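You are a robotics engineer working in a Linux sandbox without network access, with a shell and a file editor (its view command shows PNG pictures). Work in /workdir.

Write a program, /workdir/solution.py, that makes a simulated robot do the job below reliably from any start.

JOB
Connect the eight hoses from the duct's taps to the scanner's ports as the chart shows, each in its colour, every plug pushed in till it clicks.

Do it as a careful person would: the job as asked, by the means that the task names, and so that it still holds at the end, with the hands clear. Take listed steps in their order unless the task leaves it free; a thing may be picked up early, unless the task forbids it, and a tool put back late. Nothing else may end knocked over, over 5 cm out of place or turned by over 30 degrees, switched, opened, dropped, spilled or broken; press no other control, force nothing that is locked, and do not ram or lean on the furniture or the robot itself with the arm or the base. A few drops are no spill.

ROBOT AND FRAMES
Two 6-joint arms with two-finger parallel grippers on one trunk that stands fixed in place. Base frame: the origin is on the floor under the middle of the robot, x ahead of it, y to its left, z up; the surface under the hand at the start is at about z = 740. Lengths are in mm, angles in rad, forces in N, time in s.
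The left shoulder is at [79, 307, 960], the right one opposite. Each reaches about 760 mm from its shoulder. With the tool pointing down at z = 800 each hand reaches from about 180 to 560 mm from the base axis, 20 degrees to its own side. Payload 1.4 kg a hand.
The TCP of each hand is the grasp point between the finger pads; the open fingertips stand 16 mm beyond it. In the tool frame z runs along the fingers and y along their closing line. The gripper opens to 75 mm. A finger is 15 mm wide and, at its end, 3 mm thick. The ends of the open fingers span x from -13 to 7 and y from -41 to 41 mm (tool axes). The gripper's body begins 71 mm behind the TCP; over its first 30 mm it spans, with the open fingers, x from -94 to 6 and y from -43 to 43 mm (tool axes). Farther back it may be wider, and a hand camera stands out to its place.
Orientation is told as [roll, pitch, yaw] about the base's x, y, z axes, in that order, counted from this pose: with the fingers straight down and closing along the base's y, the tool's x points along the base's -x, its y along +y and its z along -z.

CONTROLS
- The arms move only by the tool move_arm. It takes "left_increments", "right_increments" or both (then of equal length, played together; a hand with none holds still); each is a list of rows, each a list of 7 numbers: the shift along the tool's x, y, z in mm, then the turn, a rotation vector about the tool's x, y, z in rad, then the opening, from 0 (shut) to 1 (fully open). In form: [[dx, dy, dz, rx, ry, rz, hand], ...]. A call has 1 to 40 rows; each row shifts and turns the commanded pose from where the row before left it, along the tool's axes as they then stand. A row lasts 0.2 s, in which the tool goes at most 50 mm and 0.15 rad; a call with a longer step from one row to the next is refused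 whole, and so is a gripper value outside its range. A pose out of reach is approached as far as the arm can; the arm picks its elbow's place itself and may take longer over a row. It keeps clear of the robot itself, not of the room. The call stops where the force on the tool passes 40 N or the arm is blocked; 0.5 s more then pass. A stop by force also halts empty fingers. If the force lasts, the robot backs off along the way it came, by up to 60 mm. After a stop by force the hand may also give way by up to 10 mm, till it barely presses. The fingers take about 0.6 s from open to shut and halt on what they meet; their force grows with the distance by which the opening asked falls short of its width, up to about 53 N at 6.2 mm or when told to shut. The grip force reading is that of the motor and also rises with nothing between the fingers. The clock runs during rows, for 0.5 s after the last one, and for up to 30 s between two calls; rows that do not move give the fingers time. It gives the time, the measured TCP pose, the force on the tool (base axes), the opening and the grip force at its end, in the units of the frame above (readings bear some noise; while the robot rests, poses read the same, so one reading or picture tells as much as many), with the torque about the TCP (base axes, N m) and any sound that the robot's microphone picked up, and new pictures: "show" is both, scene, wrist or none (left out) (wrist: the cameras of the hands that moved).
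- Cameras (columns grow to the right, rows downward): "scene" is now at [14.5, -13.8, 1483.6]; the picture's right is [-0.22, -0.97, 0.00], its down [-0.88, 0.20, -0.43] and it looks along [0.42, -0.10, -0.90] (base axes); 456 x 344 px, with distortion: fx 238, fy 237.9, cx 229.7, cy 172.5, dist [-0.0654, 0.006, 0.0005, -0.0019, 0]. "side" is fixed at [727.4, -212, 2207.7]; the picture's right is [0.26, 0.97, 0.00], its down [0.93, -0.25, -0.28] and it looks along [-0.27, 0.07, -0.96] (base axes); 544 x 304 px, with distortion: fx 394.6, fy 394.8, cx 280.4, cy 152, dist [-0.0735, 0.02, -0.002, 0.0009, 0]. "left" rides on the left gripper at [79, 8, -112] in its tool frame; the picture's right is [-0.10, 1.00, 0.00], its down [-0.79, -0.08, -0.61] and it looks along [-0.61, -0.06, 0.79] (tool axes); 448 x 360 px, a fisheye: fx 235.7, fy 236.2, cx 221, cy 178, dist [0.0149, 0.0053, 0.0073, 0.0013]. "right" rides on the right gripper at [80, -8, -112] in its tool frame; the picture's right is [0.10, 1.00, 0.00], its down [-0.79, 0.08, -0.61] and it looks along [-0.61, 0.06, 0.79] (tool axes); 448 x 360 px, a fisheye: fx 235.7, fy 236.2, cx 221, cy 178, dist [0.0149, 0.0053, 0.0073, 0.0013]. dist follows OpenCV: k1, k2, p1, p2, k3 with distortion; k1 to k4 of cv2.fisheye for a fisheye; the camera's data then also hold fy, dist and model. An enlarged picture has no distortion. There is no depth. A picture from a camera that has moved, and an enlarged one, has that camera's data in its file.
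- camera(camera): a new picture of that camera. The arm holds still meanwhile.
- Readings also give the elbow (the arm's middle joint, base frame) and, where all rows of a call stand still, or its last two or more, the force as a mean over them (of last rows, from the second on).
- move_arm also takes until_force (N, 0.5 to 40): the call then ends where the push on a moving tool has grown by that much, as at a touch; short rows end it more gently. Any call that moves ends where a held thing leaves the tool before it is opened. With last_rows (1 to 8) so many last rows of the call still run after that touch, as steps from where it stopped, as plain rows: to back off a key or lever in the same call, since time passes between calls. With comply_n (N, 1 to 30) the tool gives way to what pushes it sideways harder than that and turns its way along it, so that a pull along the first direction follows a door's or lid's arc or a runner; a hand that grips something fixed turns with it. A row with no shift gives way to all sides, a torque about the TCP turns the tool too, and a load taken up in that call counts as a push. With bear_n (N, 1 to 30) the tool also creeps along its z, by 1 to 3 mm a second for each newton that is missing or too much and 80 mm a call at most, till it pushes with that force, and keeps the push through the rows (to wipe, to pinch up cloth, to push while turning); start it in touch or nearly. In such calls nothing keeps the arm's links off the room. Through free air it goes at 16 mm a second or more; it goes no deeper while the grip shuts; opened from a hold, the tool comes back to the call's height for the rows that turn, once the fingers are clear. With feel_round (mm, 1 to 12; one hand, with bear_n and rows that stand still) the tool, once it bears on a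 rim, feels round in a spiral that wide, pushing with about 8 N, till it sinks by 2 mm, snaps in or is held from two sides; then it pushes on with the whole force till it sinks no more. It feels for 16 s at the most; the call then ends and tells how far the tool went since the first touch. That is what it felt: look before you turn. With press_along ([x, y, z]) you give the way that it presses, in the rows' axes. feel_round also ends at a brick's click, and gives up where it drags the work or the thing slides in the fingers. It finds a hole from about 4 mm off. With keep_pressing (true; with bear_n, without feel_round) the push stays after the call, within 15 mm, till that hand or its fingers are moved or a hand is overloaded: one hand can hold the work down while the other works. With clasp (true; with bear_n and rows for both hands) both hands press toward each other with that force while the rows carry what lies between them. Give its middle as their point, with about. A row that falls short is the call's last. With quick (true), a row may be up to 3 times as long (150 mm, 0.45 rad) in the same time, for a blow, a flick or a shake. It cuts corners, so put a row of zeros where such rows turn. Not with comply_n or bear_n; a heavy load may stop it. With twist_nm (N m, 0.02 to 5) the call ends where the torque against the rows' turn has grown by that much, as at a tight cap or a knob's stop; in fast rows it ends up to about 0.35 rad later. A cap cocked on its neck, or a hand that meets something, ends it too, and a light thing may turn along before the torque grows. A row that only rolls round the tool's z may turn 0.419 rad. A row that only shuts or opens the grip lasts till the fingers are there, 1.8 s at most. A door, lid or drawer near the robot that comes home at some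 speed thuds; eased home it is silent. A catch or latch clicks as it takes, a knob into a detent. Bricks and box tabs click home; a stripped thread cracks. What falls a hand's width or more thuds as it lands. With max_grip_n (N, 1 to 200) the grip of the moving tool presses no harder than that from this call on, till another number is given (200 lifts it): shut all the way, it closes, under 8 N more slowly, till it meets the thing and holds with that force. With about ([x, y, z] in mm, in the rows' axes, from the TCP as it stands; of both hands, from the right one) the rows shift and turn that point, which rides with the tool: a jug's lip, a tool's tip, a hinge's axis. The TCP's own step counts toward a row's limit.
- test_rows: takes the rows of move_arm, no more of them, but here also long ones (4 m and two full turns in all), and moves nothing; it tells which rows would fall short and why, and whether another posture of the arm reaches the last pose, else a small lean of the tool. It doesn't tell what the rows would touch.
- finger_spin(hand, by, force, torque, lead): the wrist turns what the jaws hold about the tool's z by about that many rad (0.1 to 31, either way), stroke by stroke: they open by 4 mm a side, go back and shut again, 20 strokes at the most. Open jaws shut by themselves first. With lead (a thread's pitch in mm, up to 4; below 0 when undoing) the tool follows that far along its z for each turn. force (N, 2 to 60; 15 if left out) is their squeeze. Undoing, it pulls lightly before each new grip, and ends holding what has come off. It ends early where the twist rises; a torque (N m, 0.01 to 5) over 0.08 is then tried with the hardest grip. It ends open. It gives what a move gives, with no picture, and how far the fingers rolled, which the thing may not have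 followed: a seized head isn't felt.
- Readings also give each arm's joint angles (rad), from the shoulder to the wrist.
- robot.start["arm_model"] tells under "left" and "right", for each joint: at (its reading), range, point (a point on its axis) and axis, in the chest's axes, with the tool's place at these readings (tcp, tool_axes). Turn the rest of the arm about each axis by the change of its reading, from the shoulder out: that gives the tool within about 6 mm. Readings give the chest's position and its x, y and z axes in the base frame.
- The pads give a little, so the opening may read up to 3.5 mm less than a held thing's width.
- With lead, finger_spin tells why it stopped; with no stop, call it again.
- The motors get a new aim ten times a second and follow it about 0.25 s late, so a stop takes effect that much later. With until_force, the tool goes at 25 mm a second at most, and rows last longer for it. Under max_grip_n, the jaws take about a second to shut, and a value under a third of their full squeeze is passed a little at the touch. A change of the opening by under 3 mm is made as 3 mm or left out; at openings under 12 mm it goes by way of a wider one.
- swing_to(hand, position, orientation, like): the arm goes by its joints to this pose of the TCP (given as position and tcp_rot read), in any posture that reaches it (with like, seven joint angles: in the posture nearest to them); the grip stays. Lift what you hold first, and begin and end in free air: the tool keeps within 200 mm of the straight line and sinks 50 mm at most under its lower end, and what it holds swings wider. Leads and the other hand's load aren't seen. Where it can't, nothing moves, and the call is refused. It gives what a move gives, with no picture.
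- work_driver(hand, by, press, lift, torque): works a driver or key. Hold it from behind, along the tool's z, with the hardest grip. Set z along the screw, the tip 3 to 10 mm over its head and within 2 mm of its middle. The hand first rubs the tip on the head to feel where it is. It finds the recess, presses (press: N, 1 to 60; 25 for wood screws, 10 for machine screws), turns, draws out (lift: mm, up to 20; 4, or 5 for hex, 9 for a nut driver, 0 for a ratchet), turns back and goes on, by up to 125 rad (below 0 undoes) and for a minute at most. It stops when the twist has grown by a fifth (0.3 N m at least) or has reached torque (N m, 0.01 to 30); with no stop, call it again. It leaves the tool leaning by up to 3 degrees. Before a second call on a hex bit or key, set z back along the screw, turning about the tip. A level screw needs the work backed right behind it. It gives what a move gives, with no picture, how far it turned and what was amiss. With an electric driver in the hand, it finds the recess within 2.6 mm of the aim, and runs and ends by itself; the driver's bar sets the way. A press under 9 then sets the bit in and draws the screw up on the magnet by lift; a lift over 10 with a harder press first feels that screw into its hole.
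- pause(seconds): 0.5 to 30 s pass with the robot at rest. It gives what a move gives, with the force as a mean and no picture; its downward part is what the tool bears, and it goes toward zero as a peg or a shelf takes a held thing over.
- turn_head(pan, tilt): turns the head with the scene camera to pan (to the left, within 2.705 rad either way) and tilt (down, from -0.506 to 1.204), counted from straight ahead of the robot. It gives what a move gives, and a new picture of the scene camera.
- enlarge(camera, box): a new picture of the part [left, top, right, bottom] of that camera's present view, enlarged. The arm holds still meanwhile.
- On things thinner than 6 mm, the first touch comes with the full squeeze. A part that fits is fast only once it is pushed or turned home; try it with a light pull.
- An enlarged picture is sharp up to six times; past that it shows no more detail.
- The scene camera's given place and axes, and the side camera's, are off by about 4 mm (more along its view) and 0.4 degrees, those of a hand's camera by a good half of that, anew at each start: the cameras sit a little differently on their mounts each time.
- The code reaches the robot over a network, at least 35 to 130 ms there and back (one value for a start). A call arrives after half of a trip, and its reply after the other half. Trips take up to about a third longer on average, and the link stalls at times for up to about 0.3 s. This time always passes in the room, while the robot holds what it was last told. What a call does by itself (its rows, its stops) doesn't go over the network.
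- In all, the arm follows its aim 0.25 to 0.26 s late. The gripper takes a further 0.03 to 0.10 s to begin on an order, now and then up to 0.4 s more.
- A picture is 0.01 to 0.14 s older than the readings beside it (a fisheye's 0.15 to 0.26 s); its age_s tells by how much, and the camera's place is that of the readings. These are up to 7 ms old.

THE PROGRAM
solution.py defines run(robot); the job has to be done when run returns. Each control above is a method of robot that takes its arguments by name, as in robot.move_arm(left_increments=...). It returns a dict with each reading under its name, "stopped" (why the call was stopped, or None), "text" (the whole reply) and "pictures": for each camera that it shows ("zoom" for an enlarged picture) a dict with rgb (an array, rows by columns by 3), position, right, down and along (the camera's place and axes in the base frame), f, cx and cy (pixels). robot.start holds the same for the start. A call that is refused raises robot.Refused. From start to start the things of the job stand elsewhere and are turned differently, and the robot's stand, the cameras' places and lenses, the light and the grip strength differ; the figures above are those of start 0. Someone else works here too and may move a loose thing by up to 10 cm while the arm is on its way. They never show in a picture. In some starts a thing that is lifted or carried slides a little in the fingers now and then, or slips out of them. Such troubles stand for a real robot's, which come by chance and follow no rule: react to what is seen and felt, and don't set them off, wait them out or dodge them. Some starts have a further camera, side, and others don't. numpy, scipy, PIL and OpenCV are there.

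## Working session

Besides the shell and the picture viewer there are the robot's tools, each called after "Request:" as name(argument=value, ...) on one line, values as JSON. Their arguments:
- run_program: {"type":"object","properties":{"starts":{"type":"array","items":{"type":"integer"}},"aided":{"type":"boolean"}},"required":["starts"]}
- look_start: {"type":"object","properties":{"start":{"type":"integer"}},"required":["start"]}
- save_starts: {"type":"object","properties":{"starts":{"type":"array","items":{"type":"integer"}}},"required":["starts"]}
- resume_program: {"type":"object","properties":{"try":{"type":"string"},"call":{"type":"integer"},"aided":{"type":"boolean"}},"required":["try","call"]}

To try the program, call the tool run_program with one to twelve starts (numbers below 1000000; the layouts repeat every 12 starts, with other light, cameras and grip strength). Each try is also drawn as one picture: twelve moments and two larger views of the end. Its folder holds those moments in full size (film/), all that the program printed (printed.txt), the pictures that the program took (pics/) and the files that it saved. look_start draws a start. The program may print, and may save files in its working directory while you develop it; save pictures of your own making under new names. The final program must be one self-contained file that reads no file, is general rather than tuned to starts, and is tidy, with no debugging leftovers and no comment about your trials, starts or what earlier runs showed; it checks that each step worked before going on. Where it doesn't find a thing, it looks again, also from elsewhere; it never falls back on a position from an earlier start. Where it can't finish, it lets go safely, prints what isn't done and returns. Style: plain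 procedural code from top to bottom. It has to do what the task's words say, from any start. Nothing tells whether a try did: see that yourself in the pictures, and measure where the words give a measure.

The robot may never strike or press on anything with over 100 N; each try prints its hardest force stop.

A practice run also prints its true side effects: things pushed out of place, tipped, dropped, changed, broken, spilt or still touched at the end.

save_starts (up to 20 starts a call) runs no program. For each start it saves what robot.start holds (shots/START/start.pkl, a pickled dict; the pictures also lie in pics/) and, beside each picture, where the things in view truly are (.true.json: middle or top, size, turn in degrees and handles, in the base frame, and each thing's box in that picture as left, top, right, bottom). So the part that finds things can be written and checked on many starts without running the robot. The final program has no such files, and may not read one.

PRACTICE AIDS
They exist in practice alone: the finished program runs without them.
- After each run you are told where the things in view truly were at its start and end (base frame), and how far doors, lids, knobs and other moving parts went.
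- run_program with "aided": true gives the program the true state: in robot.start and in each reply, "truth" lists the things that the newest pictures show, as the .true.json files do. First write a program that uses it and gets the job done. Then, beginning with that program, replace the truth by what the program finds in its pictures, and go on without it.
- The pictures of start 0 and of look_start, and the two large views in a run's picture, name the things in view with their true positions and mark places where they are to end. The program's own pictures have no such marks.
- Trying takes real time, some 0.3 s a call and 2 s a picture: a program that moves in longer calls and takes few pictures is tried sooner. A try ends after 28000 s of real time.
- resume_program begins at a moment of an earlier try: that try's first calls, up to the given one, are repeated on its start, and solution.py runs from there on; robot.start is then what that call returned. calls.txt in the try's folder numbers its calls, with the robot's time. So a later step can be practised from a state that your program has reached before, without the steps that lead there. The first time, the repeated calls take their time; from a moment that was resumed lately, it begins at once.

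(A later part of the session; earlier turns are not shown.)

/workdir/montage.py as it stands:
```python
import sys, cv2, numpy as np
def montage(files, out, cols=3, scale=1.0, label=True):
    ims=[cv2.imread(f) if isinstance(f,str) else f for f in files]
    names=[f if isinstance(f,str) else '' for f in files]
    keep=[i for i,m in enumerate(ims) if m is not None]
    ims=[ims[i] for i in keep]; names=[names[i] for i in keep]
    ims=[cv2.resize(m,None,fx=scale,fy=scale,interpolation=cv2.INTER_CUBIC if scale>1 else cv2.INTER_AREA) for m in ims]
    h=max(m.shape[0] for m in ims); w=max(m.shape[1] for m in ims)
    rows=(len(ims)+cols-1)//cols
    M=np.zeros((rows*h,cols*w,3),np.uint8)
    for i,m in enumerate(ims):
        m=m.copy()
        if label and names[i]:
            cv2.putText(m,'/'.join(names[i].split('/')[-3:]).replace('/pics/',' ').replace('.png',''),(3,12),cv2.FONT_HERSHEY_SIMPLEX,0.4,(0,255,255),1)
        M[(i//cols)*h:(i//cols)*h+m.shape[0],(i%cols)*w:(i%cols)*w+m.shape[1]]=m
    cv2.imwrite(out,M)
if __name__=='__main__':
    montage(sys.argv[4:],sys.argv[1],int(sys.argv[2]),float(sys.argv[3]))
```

```bash
cd /workdir; cat src/p3_rig.py src/p4_plugs.py src/p5_plates.py; cat dev/sum.py dev/build.py dev/off.py
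```

```text
# ---------------------------------------------------------------- the rig and the chart

def tint(rgb, colour):
    """How strongly each pixel has a hose colour, whatever its brightness: 0 for grey, about 0.6 for a plug."""
    r, g, b = np.moveaxis(rgb.astype(np.float32), -1, 0)
    if colour == "red":
        return (r - g - abs(g - b)) / (r + g + 20)
    return (np.minimum(b - r, 2.5 * (b - g))) / (b + r + 20)


def whiteness(rgb):
    return rgb.min(axis=2).astype(np.float32)


def spot_rig(pic):
    """The rig's frame in a plain head picture: a red and a blue block behind a dark box. None if it isn't there."""
    layers = [(np.clip(tint(pic["rgb"], colour) / 0.4, 0, 1), colour) for colour in ("red", "blue")]
    layers.append((np.clip(1.6 - 1.6 * pic["rgb"].max(axis=2) / np.percentile(pic["rgb"].max(axis=2), 70), 0, 1),
                   "scanner"))
    best = (0.0, None)
    for yaw in range(-21, 22, 3):
        axes = turn(UP * np.radians(yaw))
        origins = placed((UP * TABLE, axes), grid((120, 620, -440, 440), 4, 0))
        score = 1.0
        for layer, plate in layers:
            names, (x0, x1, y0, y1) = PLATES[plate]
            middle = axes @ [(x0 + x1) / 2, (y0 + y1) / 2, HOLES[names[0]][2]]
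            top = sample(layer, project(pic, origins + middle))
            size = np.array([y1 - y0, x1 - x0], int) // 4
            inner, outer = cv2.blur(top, tuple(size)), cv2.blur(top, tuple(size + 12))
            rim = (outer * np.prod(size + 12) - inner * np.prod(size)) / (np.prod(size + 12) - np.prod(size))
            score = score * np.maximum(inner - rim, 0)
        if score.max() > best[0]:
            best = (score.max(), (origins.reshape(-1, 3)[score.argmax()], axes))
    log("rig score", best[0], best[1] and best[1][0])  # DEV
    return best[1] if best[0] > 0.02 else None


def head_view(points, rows, columns):
    """What the head camera sees at a grid of points, pieced together from so many enlarged pictures."""
    strips = []
    for strip in np.array_split(points, rows):
        tiles = []
        for tile in np.array_split(strip, columns, axis=1):
            pic = close_up("scene", tile[::len(tile) - 1, ::tile.shape[1] - 1])
            tiles.append(sample(pic["rgb"], project(pic, tile)))
        strips.append(np.hstack(tiles))
    return np.vstack(strips)


def peak(score):
    """Row and column of the highest score, to a fraction of a pixel, and that score."""
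    r, c = np.unravel_index(score[1:-1, 1:-1].argmax(), np.subtract(score.shape, 2))
    lines = score[r:r + 3, c + 1], score[r + 1, c:c + 3]
    fraction = [np.clip((b - a) / max(4 * m - 2 * a - 2 * b, 1e-9), -1, 1) for a, m, b in lines]
    return np.add((r + 1, c + 1), fraction), score[r + 1, c + 1]


def study_plate(rig, plate):
    """Finds a plate's holes in enlarged pictures; returns the frame that fits them and the plate's look."""
    names, bounds = PLATES[plate]
    holes = np.array([HOLES[name] for name in names])
    area = np.add(bounds, (-18, 18, -18, 18))
    white = whiteness(head_view(placed(rig, grid(area, 0.5, holes[0, 2])), 1, len(names) // 4))
    radius = np.linalg.norm(grid((-7, 7, -7, 7), 0.5, 0), axis=2)
    ring = blur(np.select([radius < 3.2, radius < 4.1], [0.0, 1.0], 0.4).astype(np.float32), 1.0)
    score = np.pad(cv2.matchTemplate(white, ring, cv2.TM_CCOEFF_NORMED), 14)
    cells = ((holes[:, :2] - area[::2]) * 2).astype(int)
    spread = cv2.dilate(score, disc(7))
    cells += peak(sum(spread[r - 32:r + 33, c - 32:c + 33] for r, c in cells))[0].astype(int) - 32
    cells = np.clip(cells, 8, np.subtract(score.shape, 9))
    peaks = [peak(score[r - 8:r + 9, c - 8:c + 9]) for r, c in cells]
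    log(plate, "holes", np.round([p[1] for p in peaks], 2))  # DEV
    if min(p[1] for p in peaks) < 0.3:
        raise Trouble(f"the holes of the {plate} plate are not all in view")
    found = (cells - 8 + [p[0] for p in peaks]) / 2 + area[::2]
    known, seen = holes[:, :2] @ [1, 1j], found @ [1, 1j]
    factor, offset = np.polyfit(known, seen, 1)
    log("   fit", abs(factor), np.degrees(np.angle(factor)), np.round(abs(factor * known + offset - seen), 2))  # DEV
    where = grid(bounds, 0.5, 0)[..., :2] @ [1, 1j] * factor + offset - area[::2] @ [1, 1j]
    look = sample(white, 2 * np.stack([where.imag, where.real], -1))
    axes = rig[1] @ turn(UP * np.angle(factor))
    middle = placed(rig, [*found.mean(0), holes[0, 2]])
    return (middle - axes @ holes.mean(0), axes), look


def glyphs(white, heights):
    """The white signs of such heights (pixels) in an upright picture: (row, column, shape) of each."""
    white = np.clip(white, 0, 255).astype(np.uint8)
    mask = cv2.threshold(white, 0, 1, cv2.THRESH_OTSU)[1]
    _, labels, boxes, _ = cv2.connectedComponentsWithStats(mask, connectivity=4)
    signs = []
    for label, (x, y, w, h, size) in enumerate(boxes):
        if label and heights[0] <= h <= heights[1] and 0.2 * h < w < 1.4 * h and size > 0.25 * w * h:
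            shape = blur(cv2.resize((labels[y:y + h, x:x + w] == label).astype(np.float32), (24, 24)), 1.2).ravel()
            signs.append((y + h / 2, x + w / 2, unit(shape - shape.mean() + 1e-6)))
    return signs


def read_chart(rig):
    """The chart's rows as (tap, port, colour); its signs are compared with those printed beside the holes."""
    known = {}
    for plate, (names, bounds) in PLATES.items():
        for name in names:
            row, column = ((HOLES[name][:2] - bounds[::2]) * 2).astype(int)
            signs = glyphs(STATE["look"][plate][2:row - 10, max(column - 32, 2):column + 30][::-1, ::-1], (16, 70))
            if not signs:
                raise Trouble(f"the sign of hole {name} is not in view")
            known[name] = min(signs, key=lambda sign: abs(sign[1] - 30))[2]
    board = placed((np.array([288.0, 0, 40]), turn([0, np.radians(-69), 0])), grid((20, 290, -220, 220), 1, 0))
    rgb = head_view(placed(rig, board), 1, 1)[::-1, ::-1]
    letters, digits = [], []
    for row, column, shape in glyphs(whiteness(rgb), (24, 48)):
        tile = rgb[max(int(row) - 18, 0):int(row) + 18, max(int(column) - 20, 0):int(column) + 20]
        shares = {colour: (tint(tile, colour) > 0.25).mean() for colour in ("red", "blue")}
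        colour = max(shares, key=shares.get)
        (letters if shares[colour] > 0.25 else digits).append((row, column, shape, colour))
    if len(letters) != len(TAPS) or len(digits) != len(PORTS):
        raise Trouble("the chart is not wholly in view")
    taps, ports = ([list(names)[k] for k in linear_sum_assignment(
        [[-sign[2] @ known[name] for name in names] for sign in signs])[1]]
        for signs, names in ((letters, TAPS), (digits, PORTS)))
    log("chart", np.round([s[2] @ known[n] for s, n in zip(letters + digits, taps + ports)], 2))  # DEV
    apart = [[5 * abs(d[0] - l[0]) + (d[1] - l[1] if d[1] > l[1] else 9999) ** 1.1 for d in digits] for l in letters]
    return [(taps[i], ports[j], letters[i][3]) for i, j in zip(*linear_sum_assignment(apart))]


def study_rig():
    """Finds the rig, keeps the frame and look of each plate, and returns the chart's rows."""
    trouble = Trouble("the rig is not in view")
    for pan, tilt in ((0, 0.95), (0.3, 0.85), (-0.3, 0.85), (0, 1.1), (0, 0.7)):
        rig = spot_rig(turn_head(pan, tilt))
        if rig is not None:
            try:
                studied = {plate: study_plate(rig, plate) for plate in PLATES}
                STATE["frame"] = {plate: frame for plate, (frame, _) in studied.items()}
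                STATE["look"] = {plate: look for plate, (_, look) in studied.items()}
                return read_chart(STATE["frame"]["scanner"])
            except Trouble as error:
                trouble = error
    raise trouble

# ---------------------------------------------------------------- seeing plugs

LOOKS_LARGER = 1.025    # than its nominal size, in a picture


def around(x, radius, degrees):
    return LOOKS_LARGER * np.array([x, radius * np.cos(np.radians(degrees)), radius * np.sin(np.radians(degrees))])


def prism(sections, sides=12):
    """Corners of a solid about the x axis, from its (x, radius) sections."""
    return np.array([around(x, radius, 360 * k / sides) for x, radius in sections for k in range(sides)])


# A plug in its own frame: origin in the middle of the coloured six-sided body, x toward the pin, a flat facing z.
BODY = prism([(-11.0, 7.0), (-10.0, 8.0), (10.0, 8.0), (11.0, 7.0)], 6)
COLLAR = prism([(11.0, 5.8), (12.5, 5.8)])
PIN = prism([(12.5, 3.0), (23.6, 3.0), (25.0, 2.1)])
CONE = prism([(-11.0, 4.5), (-14.0, 4.5), (-20.0, 3.0)])
STUB = prism([(-20.0, 2.25), (-28.0, 2.25)])
TIP = around(25.0, 0.0, 0.0)
LYING = TABLE + 7.0


def plug_axes(pin, facing):
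    """Axes of a plug with this pin direction and one flat turned as near as may be to facing."""
    side = unit(np.cross(facing, pin))
    return np.column_stack([unit(pin), side, np.cross(unit(pin), side)])


def colour_share(rgb, colour, scale):
    """From 0 to 1: whether each pixel (so many to the mm) shows a hose colour; a pale gleam on a plug counts too."""
    strength = tint(rgb, colour)
    share = np.clip((strength - 0.12) / 0.2, 0, 1)
    enclosed = cv2.morphologyEx(share, cv2.MORPH_CLOSE, disc(2 * int(5 * scale) + 1))
    return np.maximum(share, np.minimum(enclosed, (strength - 0.05) / 0.06))


def coloured(pic, colour, place):
    """A picture shrunk to at most 3.7 pixels to the mm at this place, with its share of a hose colour."""
    scale = pic["f"] / np.linalg.norm(place - pic["position"])
    factor = min(3.7 / scale, 1.0)
    rgb = cv2.resize(pic["rgb"], None, fx=factor, fy=factor, interpolation=cv2.INTER_AREA)
    return {**pic, "rgb": rgb, "share": colour_share(rgb, colour, scale * factor), "f": pic["f"] * factor,
            "cx": (pic["cx"] + 0.5) * factor - 0.5, "cy": (pic["cy"] + 0.5) * factor - 0.5}


def outside(pic, points, pixels):
    """How far pixels lie outside the outline of a convex solid; below zero inside it."""
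    flat = project(pic, points)
    hull = flat[cv2.convexHull(flat.astype(np.float32), returnPoints=False).ravel()]
    edges = np.roll(hull, -1, axis=0) - hull
    normals = edges[:, ::-1] * (1, -1) / np.maximum(np.linalg.norm(edges, axis=1), 1e-9)[:, None]
    return (pixels @ normals.T - (hull * normals).sum(1)).max(1)


def drawn(pic, plug, pixels, soft):
    """Where a plug in this pose would show its colour."""
    def cover(part):
        return 0.5 - 0.5 * np.tanh(outside(pic, placed(plug, part), pixels) / soft)
    body, stub = cover(BODY), cover(STUB)
    end_on = (np.asarray(pic["position"]) - plug[0]) @ plug[1][:, 0]
    if end_on > 11:
        body *= (1 - cover(COLLAR)) * (1 - cover(PIN))
    elif end_on < -11:
        body *= 1 - cover(CONE)
    return np.maximum(body, stub if end_on < 0 else stub * (1 - cover(CONE)))


def fit_plug(pic, guesses, spread):
    """The plug pose near the best of the guesses that explains the coloured pixels, and its misfit.

    spread is how far the pose may stray from the guess: along the picture's axes (mm), then about the plug's (degrees).
    """
    share, scale = pic["share"], pic["f"] / ((guesses[0][0] - pic["position"]) @ camera_axes(pic)[:, 2])
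    every = np.argwhere(np.ones_like(share))[:, ::-1]
    near = every[np.linalg.norm(every - project(pic, guesses[0][0]), axis=1) < 30 * scale]
    near = near[::len(near) // 2500 + 1]
    seen = blur(share, scale)[near[:, 1], near[:, 0]]
    guess = min(guesses, key=lambda plug: np.sum((drawn(pic, plug, near, 1.3 * scale) - seen) ** 2))

    def posed(x):
        return guess[0] + camera_axes(pic) @ (x * spread)[:3], guess[1] @ turn(np.radians(x * spread)[3:])

    x = np.zeros(6)
    for soft in (1.5 * scale, max(0.4 * scale, 0.9)):
        edge = np.min([outside(pic, placed(posed(x), part), every) for part in (BODY, PIN, CONE, STUB)], axis=0)
        pixels = every[(edge < 2.5 * soft) & (edge > -max(4 * soft, 4 * scale))]
        pixels = pixels[::len(pixels) // 2500 + 1]
        if len(pixels) < 50:
            return guess, 1.0
        seen = blur(share, 0.75 * soft)[pixels[:, 1], pixels[:, 0]]
        x = solve(lambda x: drawn(pic, posed(x), pixels, soft) - seen, x, 0.4, 0.02)
    plug = posed(x)
    pixels = every[np.minimum(outside(pic, placed(plug, BODY), every) - 1.5 * scale,
                              outside(pic, placed(plug, np.r_[PIN, STUB]), every)) < 0]
    error = abs(drawn(pic, plug, pixels, 0.9) - share[pixels[:, 1], pixels[:, 0]])
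    return plug, float(np.mean(error)) if len(error) > 50 else 1.0


def plug_edges(pic, plug):
    """Short pieces of the edges that a camera sees of a plug between the fingers: their ends in the plug's frame."""
    eye = (pic["position"] - plug[0]) @ plug[1]
    front = np.degrees(np.arctan2(eye[2], eye[1]))
    pieces = []
    for (x0, r0), (x1, r1) in (((13, 3), (15.2, 3)), ((15.2, 3), (17.4, 3)), ((20.6, 3), (23.3, 3)),
                               ((11.4, 5.8), (12.3, 5.8)), ((-11.7, 4.5), (-13.6, 4.5)), ((-15, 4.25), (-19, 3.25))):
        pieces += [(around(x0, r0, front + side), around(x1, r1, front + side)) for side in (-88, 88)]
    for x, radius in ((25, 2.1), (23.6, 3), (12.5, 5.8), (-20, 3)):
        pieces += [(around(x, radius, front + a), around(x, radius, front + a + 40)) for a in (-60, -20, 20)]
    for corner in range(0, 360, 60):
        if np.cos(np.radians(corner - front)) > 0.65:
            pieces += [(around(x, 8, corner), around(x + 4.5, 8, corner)) for x in (-9, -4.5, 0, 4.5)]
        if np.cos(np.radians(corner + 30 - front)) > 0.3:
            for x, radius in ((-11, 7), (-10, 8), (10, 8), (11, 7)):
                marks_along = np.linspace(around(x, radius, corner), around(x, radius, corner + 60), 9)
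                pieces += [(marks_along[1], marks_along[4]), (marks_along[4], marks_along[7])]
    return np.array(pieces)


def refine_plug(pic, plug, spread):
    """Lays a plug's edges on those of the picture; returns the pose and how well they meet (0 to 1)."""
    scale = pic["f"] / np.linalg.norm(plug[0] - pic["position"])
    image = blur(np.sqrt(np.maximum(pic["rgb"], 0).astype(np.float32) + 4), 0.7)

    def posed(x):
        return plug[0] + camera_axes(pic) @ (x * spread)[:3], plug[1] @ turn(np.radians(x * spread)[3:])

    x = np.zeros(6)
    for reach in (0.8, 0.6, 0.4, 0.3, 0.25):
        pieces = plug_edges(pic, posed(x))
        ends = project(pic, placed(posed(x), pieces))
        along = ends[:, 1] - ends[:, 0]
        normals = along[:, ::-1] * (1, -1) / np.linalg.norm(along, axis=1)[:, None]
        offsets = np.linspace(-2, 2, 61) * reach * scale
        lines = ends[:, 0, None] + normals[:, None] * offsets[:, None]
        profiles = np.mean([sample(image, lines + s * along[:, None]) for s in np.linspace(0, 1, 9)], axis=0)
        slopes = np.linalg.norm(np.gradient(profiles, offsets, axis=1), axis=2)
        crest = (slopes >= np.roll(slopes, 1, 1)) & (slopes >= np.roll(slopes, -1, 1))
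        best = (crest * np.sqrt(slopes) * np.exp(-0.5 * (offsets / (reach * scale))**2)).argmax(1)
        weights = np.minimum(slopes[np.arange(len(best)), best] * scale / 2, 1)
        targets = ends.mean(1) + normals * offsets[best, None]

        def gaps(x):
            return ((project(pic, placed(posed(x), pieces.mean(1))) - targets) * normals).sum(1) / scale

        x = solve(lambda x: weights * gaps(x), x, 0.35 * reach, 0.015, rounds=4)
    STATE["edges"] = pieces, gaps(x), weights, targets, normals  # DEV
    return posed(x), float(np.mean(weights * np.exp(-0.5 * (gaps(x) / 0.12)**2)))


def lumps(share, radius):
    """Middles (pixels) and half widths of the coloured patches that are thicker than twice this radius."""
    depth = cv2.distanceTransform(np.pad(share > 0.5, 1).astype(np.uint8), cv2.DIST_L2, 5)[1:-1, 1:-1]
    smooth = blur(depth, 0.7 * radius)
    tops = (smooth == cv2.dilate(smooth, disc(2 * int(1.5 * radius) + 1))) & (depth > radius)
    return [(np.array([c, r], float), depth[r, c]) for r, c in np.argwhere(tops)]


def sharpened(pic, plug, depths=(-4, 0, 4), leans=(0,)):
    """The best edge fit from starts that are shifted along the view (mm) and leant toward it (degrees)."""
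    view = unit(plug[0] - pic["position"])
    starts = [(plug[0] + view * depth + plug[1][:, 0] * shift,
               turn(unit(np.cross(view, plug[1][:, 0])) * np.radians(lean)) @ plug[1] @ turn([np.radians(roll), 0, 0]))
              for depth, lean, shift, roll in itertools.product(depths, leans, (-0.7, 0.7), (-20, 0, 20))]
    spread = [2, 2, 5, 8, 6, 3]
    return refine_plug(pic, max((refine_plug(pic, start, spread) for start in starts), key=lambda fit: fit[1])[0], spread)


def lying_plugs(pic, spread):
    """The plugs that lie on the table in a picture, each with its misfit."""
    found = []
    for pixel, _ in lumps(pic["share"], 4.8 * pic["f"] / (pic["position"][2] - LYING) * max(-pic["along"][2], 0.5)):
        ray = sight_line(pic, pixel)
        if ray[2] < -0.3:
            middle = pic["position"] + ray * (LYING - pic["position"][2]) / ray[2]
            guesses = [(middle, plug_axes(level(bearing), UP)) for bearing in range(0, 360, 12)]
            found.append(fit_plug(pic, guesses, spread))
    return [(plug, misfit) for plug, misfit in found if misfit < 0.27]


def hanging_plugs(pic, expected, reach):
    """The plugs that hang within reach (mm) of a place in a picture, each with its misfit."""
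    found = []
    along = camera_axes(pic)[:, 2]
    for pixel, half_width in lumps(pic["share"], 5.5 * pic["f"] / ((expected - pic["position"]) @ along + reach)):
        ray = sight_line(pic, pixel)
        middle = pic["position"] + ray / (ray @ along) * pic["f"] * 7.6 / half_width
        if np.linalg.norm(middle - expected) < reach + 25:
            across = unit(np.cross(ray, UP))
            guesses = [(middle, plug_axes(turn(np.radians(ray * swing + across * lean)) @ -UP, ray) @ turn([roll, 0, 0]))
                       for swing in range(-60, 61, 12) for lean in (-18, 0, 18) for roll in (0, np.pi / 6)]
            found.append(fit_plug(pic, guesses, [4, 4, 15, 15, 15, 15]))
    return [(plug, misfit) for plug, misfit in found if misfit < 0.27 and np.linalg.norm(plug[0] - expected) < reach]

# ---------------------------------------------------------------- seeing holes

def plate_of(name):
    return next(plate for plate, (names, _) in PLATES.items() if name in names)


def hole_frame(name):
    """A hole's place and the plate's axes, as the head camera saw them."""
    frame = STATE["frame"][plate_of(name)]
    return placed(frame, HOLES[name]), frame[1]


def hole_pattern(name, step):
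    """Points of the plate around a hole, in the hole's frame, and how white the plate is there."""
    x0, x1, y0, y1 = PLATES[plate_of(name)][1]
    points = grid((x0 + 0.5, x1 - 1, max(y0 + 1, HOLES[name][1] - 64), min(y1 - 1, HOLES[name][1] + 64)), step, 0)
    look = sample(blur(STATE["look"][plate_of(name)], 0.8 * step), 2 * (points[..., 1::-1] - (y0, x0)))
    return points - HOLES[name] * (1, 1, 0), look


def marks(white, valid, sigma):
    """Small bright and dark marks of a picture, with its shading taken out and a spread of 1."""
    valid = valid.astype(np.float32)
    fine, coarse = (blur(white * valid, s) / np.maximum(blur(valid, s), 1e-3) for s in (sigma, 4 * sigma + 3))
    relief = (fine - coarse) * valid
    return relief / max(np.sqrt(np.sum(relief**2) / max(valid.sum(), 1)), 1e-3)


def search_hole(pic, name, hole):
    """Frames near the expected one in which a hand camera's picture resembles the plate, the best first."""
    step, reach = 1.5, 24
    points, look = hole_pattern(name, step)
    pattern = marks(look, np.ones_like(look), 1.0)
    area = grid(np.r_[points[0, 0, 0], points[-1, -1, 0], points[0, 0, 1], points[-1, -1, 1]]
                + step * reach * np.array([-1, 1, -1, 1]), step, 0)
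    white = blur(np.minimum(whiteness(pic["rgb"]) + 1, 200), 1.5)
    found = []
    for *lean, rise in itertools.product((-6, -3, 0, 3, 6), (-6, -3, 0, 3, 6), (-4, 0, 4), range(-21, 22, 7)):
        frame = hole[0] + UP * rise, turn(np.radians(lean)) @ hole[1]
        view = sample(white, project(pic, placed(frame, area)))
        relief = np.clip(marks(view, view > 0, 1.0), -2, 2.5)
        cell, score = peak(cv2.matchTemplate(relief, pattern, cv2.TM_CCOEFF_NORMED))
        found.append((score, (placed(frame, [*(cell - reach) * step, 0]), frame[1])))
    return [frame for _, frame in sorted(found, key=lambda item: -item[0])]


def fit_hole(pic, name, hole, plug, spread, sigmas):
    """The hole's frame that lays the plate's pattern best on a picture, and how well (1 is perfect).

    spread is how far the frame may stray: along the picture's axes (mm), then in its turn (degrees).
    """
    def posed(x):
        return hole[0] + camera_axes(pic) @ (x * spread)[:3], turn(np.radians(x * spread)[3:]) @ hole[1]

    def relief(x):
        return marks(sample(white, project(pic, placed(posed(x), points))), valid, 1.0)[valid]

    x, score = np.zeros(6), 0.0
    for sigma in sigmas:
        points, look = hole_pattern(name, sigma)
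        white = blur(whiteness(pic["rgb"]), 0.5 * sigma + 0.3)
        pixels = project(pic, placed(posed(x), points))
        valid = ((pixels > 6) & (pixels < np.subtract(white.shape[::-1], 7))).all(axis=2)
        for part in (BODY, PIN):
            valid &= outside(pic, placed(plug, part), pixels.reshape(-1, 2)).reshape(valid.shape) > 3
        if valid.mean() < 0.2:
            return hole, 0.0
        pattern = marks(look, valid, 1.0)[valid]
        x = solve(lambda x: relief(x) - pattern, x, 1.2, 0.03, rounds=14)
        score = float(np.mean(relief(x) * pattern))
    return posed(x), score
import sys,re,glob
for d in sys.argv[1:]:
    L=open(d+'/out.txt').read().split('\n'); print('##',d); cur=''
    for l in L:
        t=l[12:]; n=l[:4].strip()
        if t.startswith('======'):
            if cur: print(cur)
            cur=n+' '+''.join(re.findall(r"'(\w)'",t))+':'
        elif t.startswith('choices'): cur+=' S'
        elif t.startswith('pinched'): cur+=' P(%s)'%t.split()[1]
        elif t.startswith('lying'): cur+='l'
        elif t.startswith('  hangs at'): cur+=' H'
        elif t.startswith('hanging'): cur+='h'
        elif t.startswith('standing'): cur+='~'
        elif t.startswith('faults'): cur+=' f'+'/'.join(re.findall(r'\d\.\d+',t))
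        elif t.startswith('ENTER'): w=t.split(); cur+=' %s%s'%(w[2],'+' if w[-1]=='True' else '-')
        elif t.startswith('SEAT'): w=t.split(); cur+=' %s@%s'%(w[2],w[3])
        elif t.startswith('LOST'): cur+=' LOST(%s)'%n
        elif t.startswith('TROUBLE'): cur+=' !%s[%s]'%(n,t[8:])
        elif t.startswith('NOTE'): cur+=' <%s>'%t[5:]
        elif '!!' in t and ('stopped' in t or 'thud' in t):
            cur+=' (%s %s)'%(n,' '.join(k for k in ('thud','blocked','left the tool','force','body') if k in t))
    print(cur)
"""build.py [-final] [-v] [-r RUN CALL] last_part.py"""
import sys, glob, base64, re
a=sys.argv[1:]; final='-final' in a
parts=sorted(glob.glob('/workdir/src/p[0-9]_*.py'))
extra=[x for x in a if x.endswith('.py')]
src='\n'.join(open(p).read().rstrip('\n')+'\n' for p in parts)
if final:
    src='\n'.join(l for l in src.split('\n') if not l.rstrip().endswith('# DEV'))
    src=re.sub(r'\n{4,}','\n\n\n',src)
else:
    src+='\n'+open('/workdir/src/dev.py').read()
    if '-v' in a: src+='VERBOSE = True\n'
    if '-r' in a:
        i=a.index('-r'); b=open('/workdir/runs/%s/state_%04d.bin'%(a[i+1],int(a[i+2])),'rb').read()
        src+='RESUME = (%d, %r)\n'%(int(a[i+2]),base64.b64encode(b))
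    for e in extra: src+='\n'+open(e).read()
compile(src,'solution.py','exec')
open('/workdir/solution.py','w').write(src); print(len(src.split('\n')),'lines')
import sys, json, glob, pickle, os
sys.path.insert(0,'/workdir')
import numpy as np, cv2
from montage import montage
np.set_printoptions(precision=2, suppress=True, linewidth=170)
def use(*parts, ns):
    for p in parts: exec(compile(open('/workdir/src/'+p).read(),p,'exec'),ns)
def loadpic(f):
    f=f.replace('.png','').replace('.json','')
    p=json.load(open(f+'.json')); p['rgb']=cv2.imread(f+'.png')[:,:,::-1].copy()
    for k in ('position','right','down','along'): p[k]=np.array(p[k],float)
    return p
def bgr(a): 
    a=np.clip(a,0,255).astype(np.uint8)
    return np.ascontiguousarray(a[:,:,::-1]) if a.ndim==3 else cv2.cvtColor(a,cv2.COLOR_GRAY2BGR)
def useall(ns):
    for p in sorted(glob.glob('/workdir/src/p[0-9]_*.py')): exec(compile(open(p).read(),p,'exec'),ns)
    ns['log']=lambda *a: print('   ',*[round(float(x),3) if isinstance(x,(float,np.floating)) else x for x in a]) if ns.get('SAY',True) else None
    for n in ('dev_call','dev_move','dev_keep','dev_image','dev_checkpoint','dev_plug','dev_choices'): ns[n]=lambda *a: None
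def fake_close_up(ns, files):
    pics=[loadpic(f) for f in files]
    def close_up(camera, points, least=76):
        def q(p):
            u=ns['project'](p,np.reshape(points,(-1,3))); h,w=p['rgb'].shape[:2]
            return ((u[:,0]>0)&(u[:,0]<w)&(u[:,1]>0)&(u[:,1]<h)).mean()+p['f']*1e-5
        return max(pics,key=q)
    ns['close_up']=close_up
    return pics
def devtools(ns):
    s=open('/workdir/src/dev.py').read(); exec(s[s.index('def overlay'):],ns)
```

```bash
cd /workdir; python3 dev/sum.py runs/042_start0 runs/042_start1 runs/042_start5 runs/042_start6 runs/042_start8 | cut -c1-900
```

```text
## runs/042_start0
13 D2: Slllh Hhhh f0.47/0.12 D+ 2+ D@28 2@34
80 C5: Slllh Hhhhh f0.47/0.31 C+ 5+ (146 force) C@28 5@36
156 B1: Slllh Hhhhh f0.48/0.34 B+ 1+ B@28 1@34
228 A3: S P(4.0) Slllh Hhhhh f0.44/0.34 A+ 3+ (318 force) A@28 3@34
326 E7: Sllllh Hhhh f0.26/0.54 E+ 7+ E@28 7@28
396 F4: Slllllh Hhhhh f0.96/0.86 F+ 4+ F@28 4@28
472 G8: S P(3.8) Slllll !515[the fingers do not get down to the plug]
516 G8: Slllll !538[the fingers do not get down to the plug]
539 G8: Slllll !561[the fingers do not get down to the plug]
562 G8: S P(3.6) Slllh Hhhhh f0.56/0.87 !620[a place is out of reach]
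621 G8: f0.57/0.88 !624[a place is out of reach]
625 G8: f0.61/0.87 !628[a place is out of reach]
639 G8: Slllll !661[the fingers do not get down to the plug]
662 G8: Sl !673[a place is out of reach]
674 H6: S P(3.0) Slllh Hhhhhhhh f0.71/0.86 H- H- H+ 6+ H@28 6@28
## runs/042_start1
13 D2: Slllh Hhhh f0.76/0.29 D+ 2+ D@28 2@34
82 C5: Sl !96[the plug is not where it was seen]
97 C5: S P(3.4) S P(3.4) S P(3.4) Slllh Hhhh f0.61/0.42 C+ 5+ C@28 5@40
235 B1: S P(3.0) Slllh Hhhh Hhhhh <poor grip 2.07>h Hhhhhh f0.67/0.5 B+ 1+ B@28 1@28
361 A3: S P(0.0) !377[the fingers did not close on the hose]
379 A3: S P(0.0) !394[the fingers did not close on the hose]
396 A3: S P(0.0) !411[the fingers did not close on the hose]
413 A3: S P(3.0) S !444[the plug is not where it was seen]
445 A3: S !456[the plug is not where it was seen]
457 A3: S !468[the plug is not where it was seen]
469 A3: Slllh Hhhhhh f0.71/0.45 A+ 3+ A@28 3@34
558 E7: Sllllh Hhhh f0.35/0.63 E+ 7+ E@28 7@28
635 F4: Slllh Hhhh f0.6/0.65 F+ 4+ F@28 4@28
705 G8: Slllll !728[the fingers do not get down to the plug]
729 G8: S P(3.4) Slllllh Hhhh f0.47/0.62 !790[a place is out of reach]
791 G8: f0.5/0.69 !794[a place is out of reach]
805 G8: Slllll !827[the fingers do not get down to the plug]
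828 G8: S P(3.4) Slllh Hhhh f0.2/0.35 !883[a place is out of reach]
884 G8: f0.2/0.41 !887[a place is out of reach]
898 G8: Slllll !920[the fingers do not get down to the plug]
921 G8: S P(3.4) Slllh Hhhh f0.44/0.42 !976[a place is out of reach]
987 H6: S P(3.4) S P(3.4) S P(4.2) Sllllh Hhhh f0.41/0.75 H- H+ 6+ !1139[the plug has shifted in the fingers]
## runs/042_start5
15 D2: Slllh Hhhh f0.73/0.43 D+ 2+ D@28 (83 force) 2@34
85 C5: Slllh Hhhh f0.66/0.17 C+ 5+ C@28 (157 force) 5@34
159 B1: Slllll !182[the fingers do not get down to the plug]
183 B1: Slllh Hhhh LOST(214) !214[the fingers did not close on the plug]
216 B1:h Hhhhhhhh Hhhh f0.75/0.33 B+ !465[the pin does not find hole 1]
476 B1: Slllh Hhhhhhhhhh Hhhh f0.53/0.16 B+ 1+ B@28 1@28
573 A3: S P(3.1) Slllh Hhhh f0.9/0.51 A- A- A- A- A+ 3+ A@28~ 3@32s
752 E7: Slllh Hhhhh f0.43/0.48 E+ 7+ E@28 7@28
825 F4: S P(3.8) S P(3.6) Slllh Hhhhh f0.51/0.86 F+ 4+ F@28 4@28
936 G8: S P(3.4) S P(3.6) S P(3.8) S P(3.6) S P(3.0) S P(3.1) Slllh Hhhh f0.33/0.48 !1092[a place is out of reach]
1093 G8: f0.37/0.46 !1096[a place is out of reach]
1097 G8: f0.33/0.45 !1100[a place is out of reach]
1111 G8: Slllh Hhhh f0.37/0.82 !1146[a place is out of reach]
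1147 G8: f0.4/0.81 !1150[a place is out of reach]
1151 G8: f0.41/0.78 !1154[a place is out of reach]
1165 G8: Slllll !1187[the fingers do not get down to the plug]
1188 G8: S P(3.8) Sllllh Hhhhh f0.44/0.55 G+ 8- 8+ G@28 8@28
1318 H6: Slllllh Hhhhh f0.32/0.41 H- H+ 6+ H@28 6@28
## runs/042_start6
13 D2: Slllh Hhhh f0.67/0.24 D+ 2+ D@28 (77 force) 2@28
79 C5: Slllh Hhhhhhh f0.56/0.31 C+ 5+ C@28 5@28
156 B1: Slllh Hhhhh f0.55/0.33 B+ 1+ B@28 1@28
228 A3: S P(3.4) Slllh Hhhh f0.47/0.43 A+ 3+ A@28 3@28
317 E7: Slllh Hhhhh f0.34/0.51 E+ 7+ E@28 7@28
392 F4: Slllh Hhhhh f0.43/0.39 F+ 4+ F@28 4@28
464 G8: Slllllh Hhhh !503[a place is out of reach]
504 G8:h Hhhhhh Hhhhhhhhhh Hhhhh Hhhh !571[the hanging plug does not come between the fingers]
572 G8:h Hhhhhhh Hhhhhh Hhhhh Hhhhh !634[the hanging plug does not come between the fingers]
642 G8: Slllh Hhhhhh Hhhhh Hhhh Hhhhhh !718[the hanging plug does not come between the fingers]
719 G8:h Hhh !727[a place is out of reach]
728 G8:h Hhh Hhhhhhhhhh Hhhhh Hhhhhhhhh !801[the hanging plug does not come between the fingers]
809 G8: Slllh Hhh Hhhhhhhhhh Hhh Hh !879[the hanging plug does not come between the fingers]
880 G8:h Hhh Hhhhhhhhhh Hhhh Hhhhhh !942[the hanging plug does not come between the fingers]
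950 H6: Slllh Hhh Hhhhhhhhhh Hhhh Hhhh !1027[the hanging plug does not come between the fingers]
1028 H6:h Hhh Hhhhhhhhhh Hhh Hhhh !1083[the hanging plug does not come between the fingers]
1084 H6:h Hhh Hhhhhhhhhh Hhhh Hhh !1139[the hanging plug does not come between the fingers]
1147 H6: Slllh Hhh Hhhhhhhhhh Hhh Hh !1217[the hanging plug does not come between the fingers]
1218 H6:h Hhh Hhhhhhhhhh Hhhh Hhhh !1275[the hanging plug does not come between the fingers]
1276 H6:h Hhh Hhhhhhhhhh Hhh Hhhh !1330[the hanging plug does not come between the fingers]
1338 H6: Slllh Hhh Hhhhhhhhhh Hhh Hh !1408[the hanging plug does not come between the fingers]
1409 H6:h Hhh Hhhhhhhhhh Hhhh Hhhhhhh !1474[the hanging plug does not come between the fingers]
## runs/042_start8
13 D2: Slllh Hhhhh f0.39/0.19 D+ 2+ D@28~~~~ 2@32s
94 C5: Slllh Hhhh f0.84/0.26 C+ 5- 5+ C@28~~ 5@32s
194 B1: Slllh Hhhh f0.47/0.36 B+ 1+ B@28~~~ !268[an arm was held up]
```

```bash
cd /workdir; awk '$1>=464 && $1<=575' runs/042_start6/out.txt | cut -c1-220
```

```text
 464  691.4 ====== ('G', '8', 'blue')
 464  691.4 checkpoint
 467  700.4   parked left [-2. -5.  2. -4.  8.  4.]
 468  701.1   parked right [ 4.  0. -6.  6. -7. -6.]
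 473  702.2 choices (472 -176 b71 s0: 1.0) (433 -162 b71 s6: 1.0)
 476  709.9 lying r [ 481. -174.  746.] pin 14.0 y 4.2 dep 82.6 th 54.4 side 1.0 roll -4 mis 0.00 q 0.00 w 26.0
 478  712.1 lying r [ 480. -173.  747.] pin 9.4 y 0.3 dep 29.8 th 57.8 side 0.3 roll -2 mis 0.00 q 0.81 w 26.0
 481  715.4 lying r [ 481. -174.  747.] pin 5.3 y 1.5 dep 15.4 th 54.6 side -0.3 roll -0 mis 0.00 q 0.87 w 26.0
 484  718.7 lying r [ 481. -176.  747.] pin 4.7 y -2.7 dep 15.2 th 58.0 side 0.4 roll -1 mis 0.00 q 0.86 w 26.0
 487  721.7 lying r [ 480. -173.  747.] pin 8.5 y -1.4 dep 14.4 th 61.1 side 0.0 roll -1 mis 0.00 q 0.86 w 26.0
 490  725.4 held r [ 481. -175.  857.] pin 8.5 y 1.7 dep 14.3 th 61.1 side 0.9 roll -1 mis 0.04 q 0.88 w 14.7
 495  746.0 hanging l [ 327.   -6. 1011.] pin 19.9 y -16.2 dep 156.6 th 60.6 side -31.2 roll 18 mis 0.05 q 0.00 w 75.0
 495  746.0   hangs at [-18.  -6. -14.] -15 90
 497  748.4 hanging l [ 328.  -16. 1012.] pin 9.9 y -0.5 dep 78.0 th 63.2 side -31.5 roll -13 mis 0.05 q 0.86 w 75.0
 499  752.6 hanging l [ 326.  -15. 1012.] pin 9.0 y -1.4 dep 35.5 th 53.8 side -0.3 roll -9 mis 0.05 q 0.88 w 42.0
 502  755.1 hanging l [ 326.  -41. 1013.] pin 5.4 y -1.0 dep 35.2 th 51.5 side -0.8 roll -29 mis 0.05 q 0.00 w 42.0
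 503  757.1 TROUBLE a place is out of reach
 504  758.2 ====== ('G', '8', 'blue')
 504  758.2 checkpoint
 507  765.0 hanging l [ 329.   -6. 1015.] pin 18.5 y -18.0 dep 155.4 th 61.0 side -31.0 roll 17 mis 0.05 q 0.00 w 75.0
 507  765.0   hangs at [-16.  -6. -10.] -15 90
 509  767.4 hanging l [ 328.  -17. 1016.] pin 7.3 y -0.6 dep 79.9 th 62.0 side -30.8 roll -12 mis 0.06 q 0.86 w 75.0
 511  771.3 hanging l [ 326.  -17. 1016.] pin 8.6 y 1.2 dep 35.4 th 53.7 side -0.5 roll -8 mis 0.05 q 0.87 w 42.0
 513  773.9 hanging l [ 329.  -42. 1014.] pin 5.3 y 4.2 dep 33.5 th 54.5 side 1.7 roll -12 mis 0.05 q 0.83 w 42.0
 516  778.4 hanging l [ 331.  -67. 1015.] pin 5.3 y 2.7 dep 34.7 th 54.4 side -0.1 roll -12 mis 0.06 q 0.84 w 42.0
 521  790.6 hanging l [ 412.   17. 1017.] pin 17.7 y 6.1 dep 125.1 th 63.5 side 29.5 roll -29 mis 0.04 q 0.00 w 75.0
 521  790.6   hangs at [-18.  17.  -8.] 78 34
 523  795.0 hanging l [ 410.   21. 1016.] pin 7.1 y 1.5 dep 69.0 th 70.4 side 29.3 roll 30 mis 0.03 q 0.87 w 75.0
 525  799.1 hanging l [ 409.   20. 1016.] pin 7.5 y 0.7 dep 33.9 th 54.2 side 0.5 roll 22 mis 0.03 q 0.95 w 42.0
 527  801.7 hanging l [ 429.   12. 1013.] pin 7.3 y 1.0 dep 31.5 th 54.3 side -1.9 roll 25 mis 0.05 q 0.91 w 42.0
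 530  806.1 hanging l [ 452.    4. 1011.] pin 7.5 y 2.7 dep 33.3 th 54.8 side -1.1 roll 28 mis 0.09 q 0.90 w 42.0
 534  810.6 hanging l [ 475.   -7. 1010.] pin 6.7 y 3.3 dep 32.9 th 55.1 side -2.2 roll -19 mis 0.10 q 0.00 w 42.0
 537  816.6 hanging l [ 496.  -13. 1013.] pin 9.1 y 8.2 dep 31.3 th 57.4 side 1.7 roll 29 mis 0.04 q 0.95 w 42.0
 540  821.1 hanging l [ 515.  -22. 1014.] pin 6.8 y 4.2 dep 32.0 th 58.5 side 0.8 roll 30 mis 0.06 q 0.93 w 42.0
 544  825.6 hanging l [ 535.  -37. 1020.] pin 4.8 y 0.3 dep 33.1 th 53.1 side 0.8 roll 20 mis 0.07 q 0.00 w 42.0
 550  839.5 hanging l [ 394.  -17. 1005.] pin 26.4 y -11.9 dep 165.0 th 71.5 side -20.0 roll 14 mis 0.05 q 0.00 w 75.0
 550  839.5   hangs at [ -6. -17. -20.] 0 62
 552  842.6 hanging l [ 390.  -14. 1006.] pin 7.2 y -0.6 dep 67.1 th 79.4 side -19.5 roll 9 mis 0.03 q 0.91 w 75.0
 554  846.6 hanging l [ 391.  -13. 1004.] pin 10.0 y 1.7 dep 34.9 th 55.0 side -0.6 roll 18 mis 0.03 q 0.86 w 42.0
 557  849.2 hanging l [412. -45. 997.] pin -4.9 y 5.7 dep 47.0 th 42.4 side 3.9 roll -25 mis 0.04 q 0.00 w 42.0
 562  860.6 hanging l [ 374.   24. 1012.] pin 27.3 y -11.6 dep 106.7 th 22.6 side 7.2 roll 17 mis 0.16 q 0.00 w 75.0
 562  860.6   hangs at [-36.  24. -13.] 48 50
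 564  864.4 hanging l [ 391.    3. 1007.] pin 12.3 y -1.6 dep 97.1 th 75.7 side 10.2 roll 15 mis 0.09 q 0.78 w 75.0
 566  867.9 hanging l [ 391.    2. 1006.] pin 7.4 y 2.4 dep 36.6 th 63.4 side 0.4 roll 11 mis 0.05 q 0.89 w 42.0
 569  870.9 hanging l [ 409.  -16. 1001.] pin -1.0 y 1.6 dep 34.6 th 50.8 side 3.5 roll -29 mis 0.11 q 0.00 w 42.0
 571  875.4 TROUBLE the hanging plug does not come between the fingers
 572  876.7 ====== ('G', '8', 'blue')
 572  876.7 checkpoint
 575  884.3 hanging l [ 338.   -2. 1001.] pin 32.0 y -7.9 dep 154.6 th 61.7 side -29.8 roll -18 mis 0.05 q 0.00 w 75.0
 575  884.3   hangs at [ -7.  -2. -24.] -15 90
```

```bash
cd /workdir; awk '$1>=600 && $1<=640' runs/042_start0/out.txt | cut -c1-220; echo; awk '$1>=660 && $1<=675' runs/042_start0/out.txt | cut -c1-220
```

```text
 601  913.0 held r [ 510. -419.  827.] pin 10.6 y -0.4 dep 12.7 th 60.9 side 0.3 roll 1 mis 0.04 q 0.84 w 14.4
 606  933.1 hanging l [ 366.  -23. 1036.] pin -3.3 y 21.0 dep 174.2 th 44.7 side 8.2 roll -26 mis 0.05 q 0.00 w 74.6
 606  933.1   hangs at [ 21. -23.  11.] -15 90
 608  935.9 hanging l [ 371.  -22. 1032.] pin 13.1 y 5.7 dep 66.9 th 48.5 side 8.2 roll -21 mis 0.03 q 0.88 w 74.6
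 610  938.5 hanging l [ 372.  -22. 1031.] pin 10.2 y -0.3 dep 33.3 th 55.6 side 0.7 roll -20 mis 0.03 q 0.90 w 41.6
 612  940.9 hanging l [ 374.  -27. 1032.] pin 8.2 y 1.9 dep 15.0 th 57.5 side 0.7 roll -19 mis 0.04 q 0.84 w 41.6
 615  945.2 hanging l [ 376.  -30. 1032.] pin 7.6 y 2.5 dep 13.3 th 52.8 side 0.7 roll -12 mis 0.04 q 0.90 w 41.6
 617  947.3 held l [ 374.  -28. 1030.] pin 8.7 y 0.6 dep 12.9 th 52.7 side 0.2 roll -29 mis 0.10 q 0.88 w 13.0
 619  953.3 held l [ 369.   94. 1045.] pin 8.8 y 0.3 dep 13.2 th 53.0 side 0.2 roll -29 mis 0.07 q 0.86 w 12.8
 620  953.3 held r [ 428.  -93. 1048.] pin 11.7 y 0.5 dep 11.3 th 61.7 side 0.1 roll -0 mis 0.05 q 0.88 w 14.4
 620  953.3 faults [np.float64(0.56), np.float64(0.87)]
 620  953.3 checkpoint
 620  953.3 TROUBLE a place is out of reach
 621  957.7 ====== ('G', '8', 'blue')
 621  957.7 checkpoint
 623  959.0 held l [ 371.   95. 1046.] pin 8.6 y 0.4 dep 13.3 th 52.6 side -0.1 roll -29 mis 0.07 q 0.88 w 12.8
 624  959.0 held r [ 431.  -94. 1048.] pin 11.5 y 0.6 dep 11.5 th 61.8 side -0.4 roll 1 mis 0.06 q 0.89 w 14.4
 624  959.0 faults [np.float64(0.57), np.float64(0.88)]
 624  959.0 checkpoint
 624  959.0 TROUBLE a place is out of reach
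 625  963.5 ====== ('G', '8', 'blue')
 625  963.5 checkpoint
 627  964.7 held l [ 370.   96. 1044.] pin 9.0 y 0.5 dep 13.6 th 53.1 side -0.4 roll -29 mis 0.08 q 0.88 w 12.8
 628  964.7 held r [ 430.  -95. 1045.] pin 11.4 y 0.3 dep 11.3 th 61.7 side 0.2 roll 0 mis 0.06 q 0.88 w 14.4
 628  964.7 faults [np.float64(0.61), np.float64(0.87)]
 628  964.7 checkpoint
 628  964.7 TROUBLE a place is out of reach
 634  985.0   parked left [-2.  7. -8. -1.  5. -1.]
 639 1001.5 ====== ('G', '8', 'blue')
 639 1001.5 checkpoint

 661 1028.2 lying r [ 397. -578.  740.] pin 13.9 y -5.3 dep 17.7 th 58.3 side -6.9 roll 4 mis 0.00 q 0.84 w 27.6
 661 1028.2 TROUBLE the fingers do not get down to the plug
 662 1031.5 ====== ('G', '8', 'blue')
 662 1031.5 checkpoint
 665 1036.8   parked right [-2.  2.  3.  7.  1. -2.]
 670 1037.9 choices (473 -584 b56 s-6: 3.0) (402 -562 b73 s-12: 5.2)
 673 1045.0 lying r [ 472. -602.  741.] pin -4.5 y 14.1 dep 86.2 th 54.9 side -9.0 roll -5 mis 0.00 q 0.00 w 27.6
 673 1045.0 TROUBLE a place is out of reach
 674 1047.2 ====== ('H', '6', 'blue')
 674 1047.2 checkpoint
```

```bash
cd /workdir; python3 montage.py tmp/m.png 4 0.7 runs/042_start6/{0473_table,0495_hanging,0499_hanging,0502_hanging,0521_hanging,0525_hanging,0527_hanging,0534_hanging}.jpg; ls runs/042_start6 | head -3; ls runs/042_start6/film | head -20
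```

```text
0018_table.jpg
0021_lying.jpg
0023_lying.jpg
00_0s.png
01_71s.png
02_192s.png
03_360s.png
04_593s.png
05_782s.png
06_1132s.png
07_1489s.png
08_1788s.png
09_2082s.png
10_2460s.png
11_2604s.png
```

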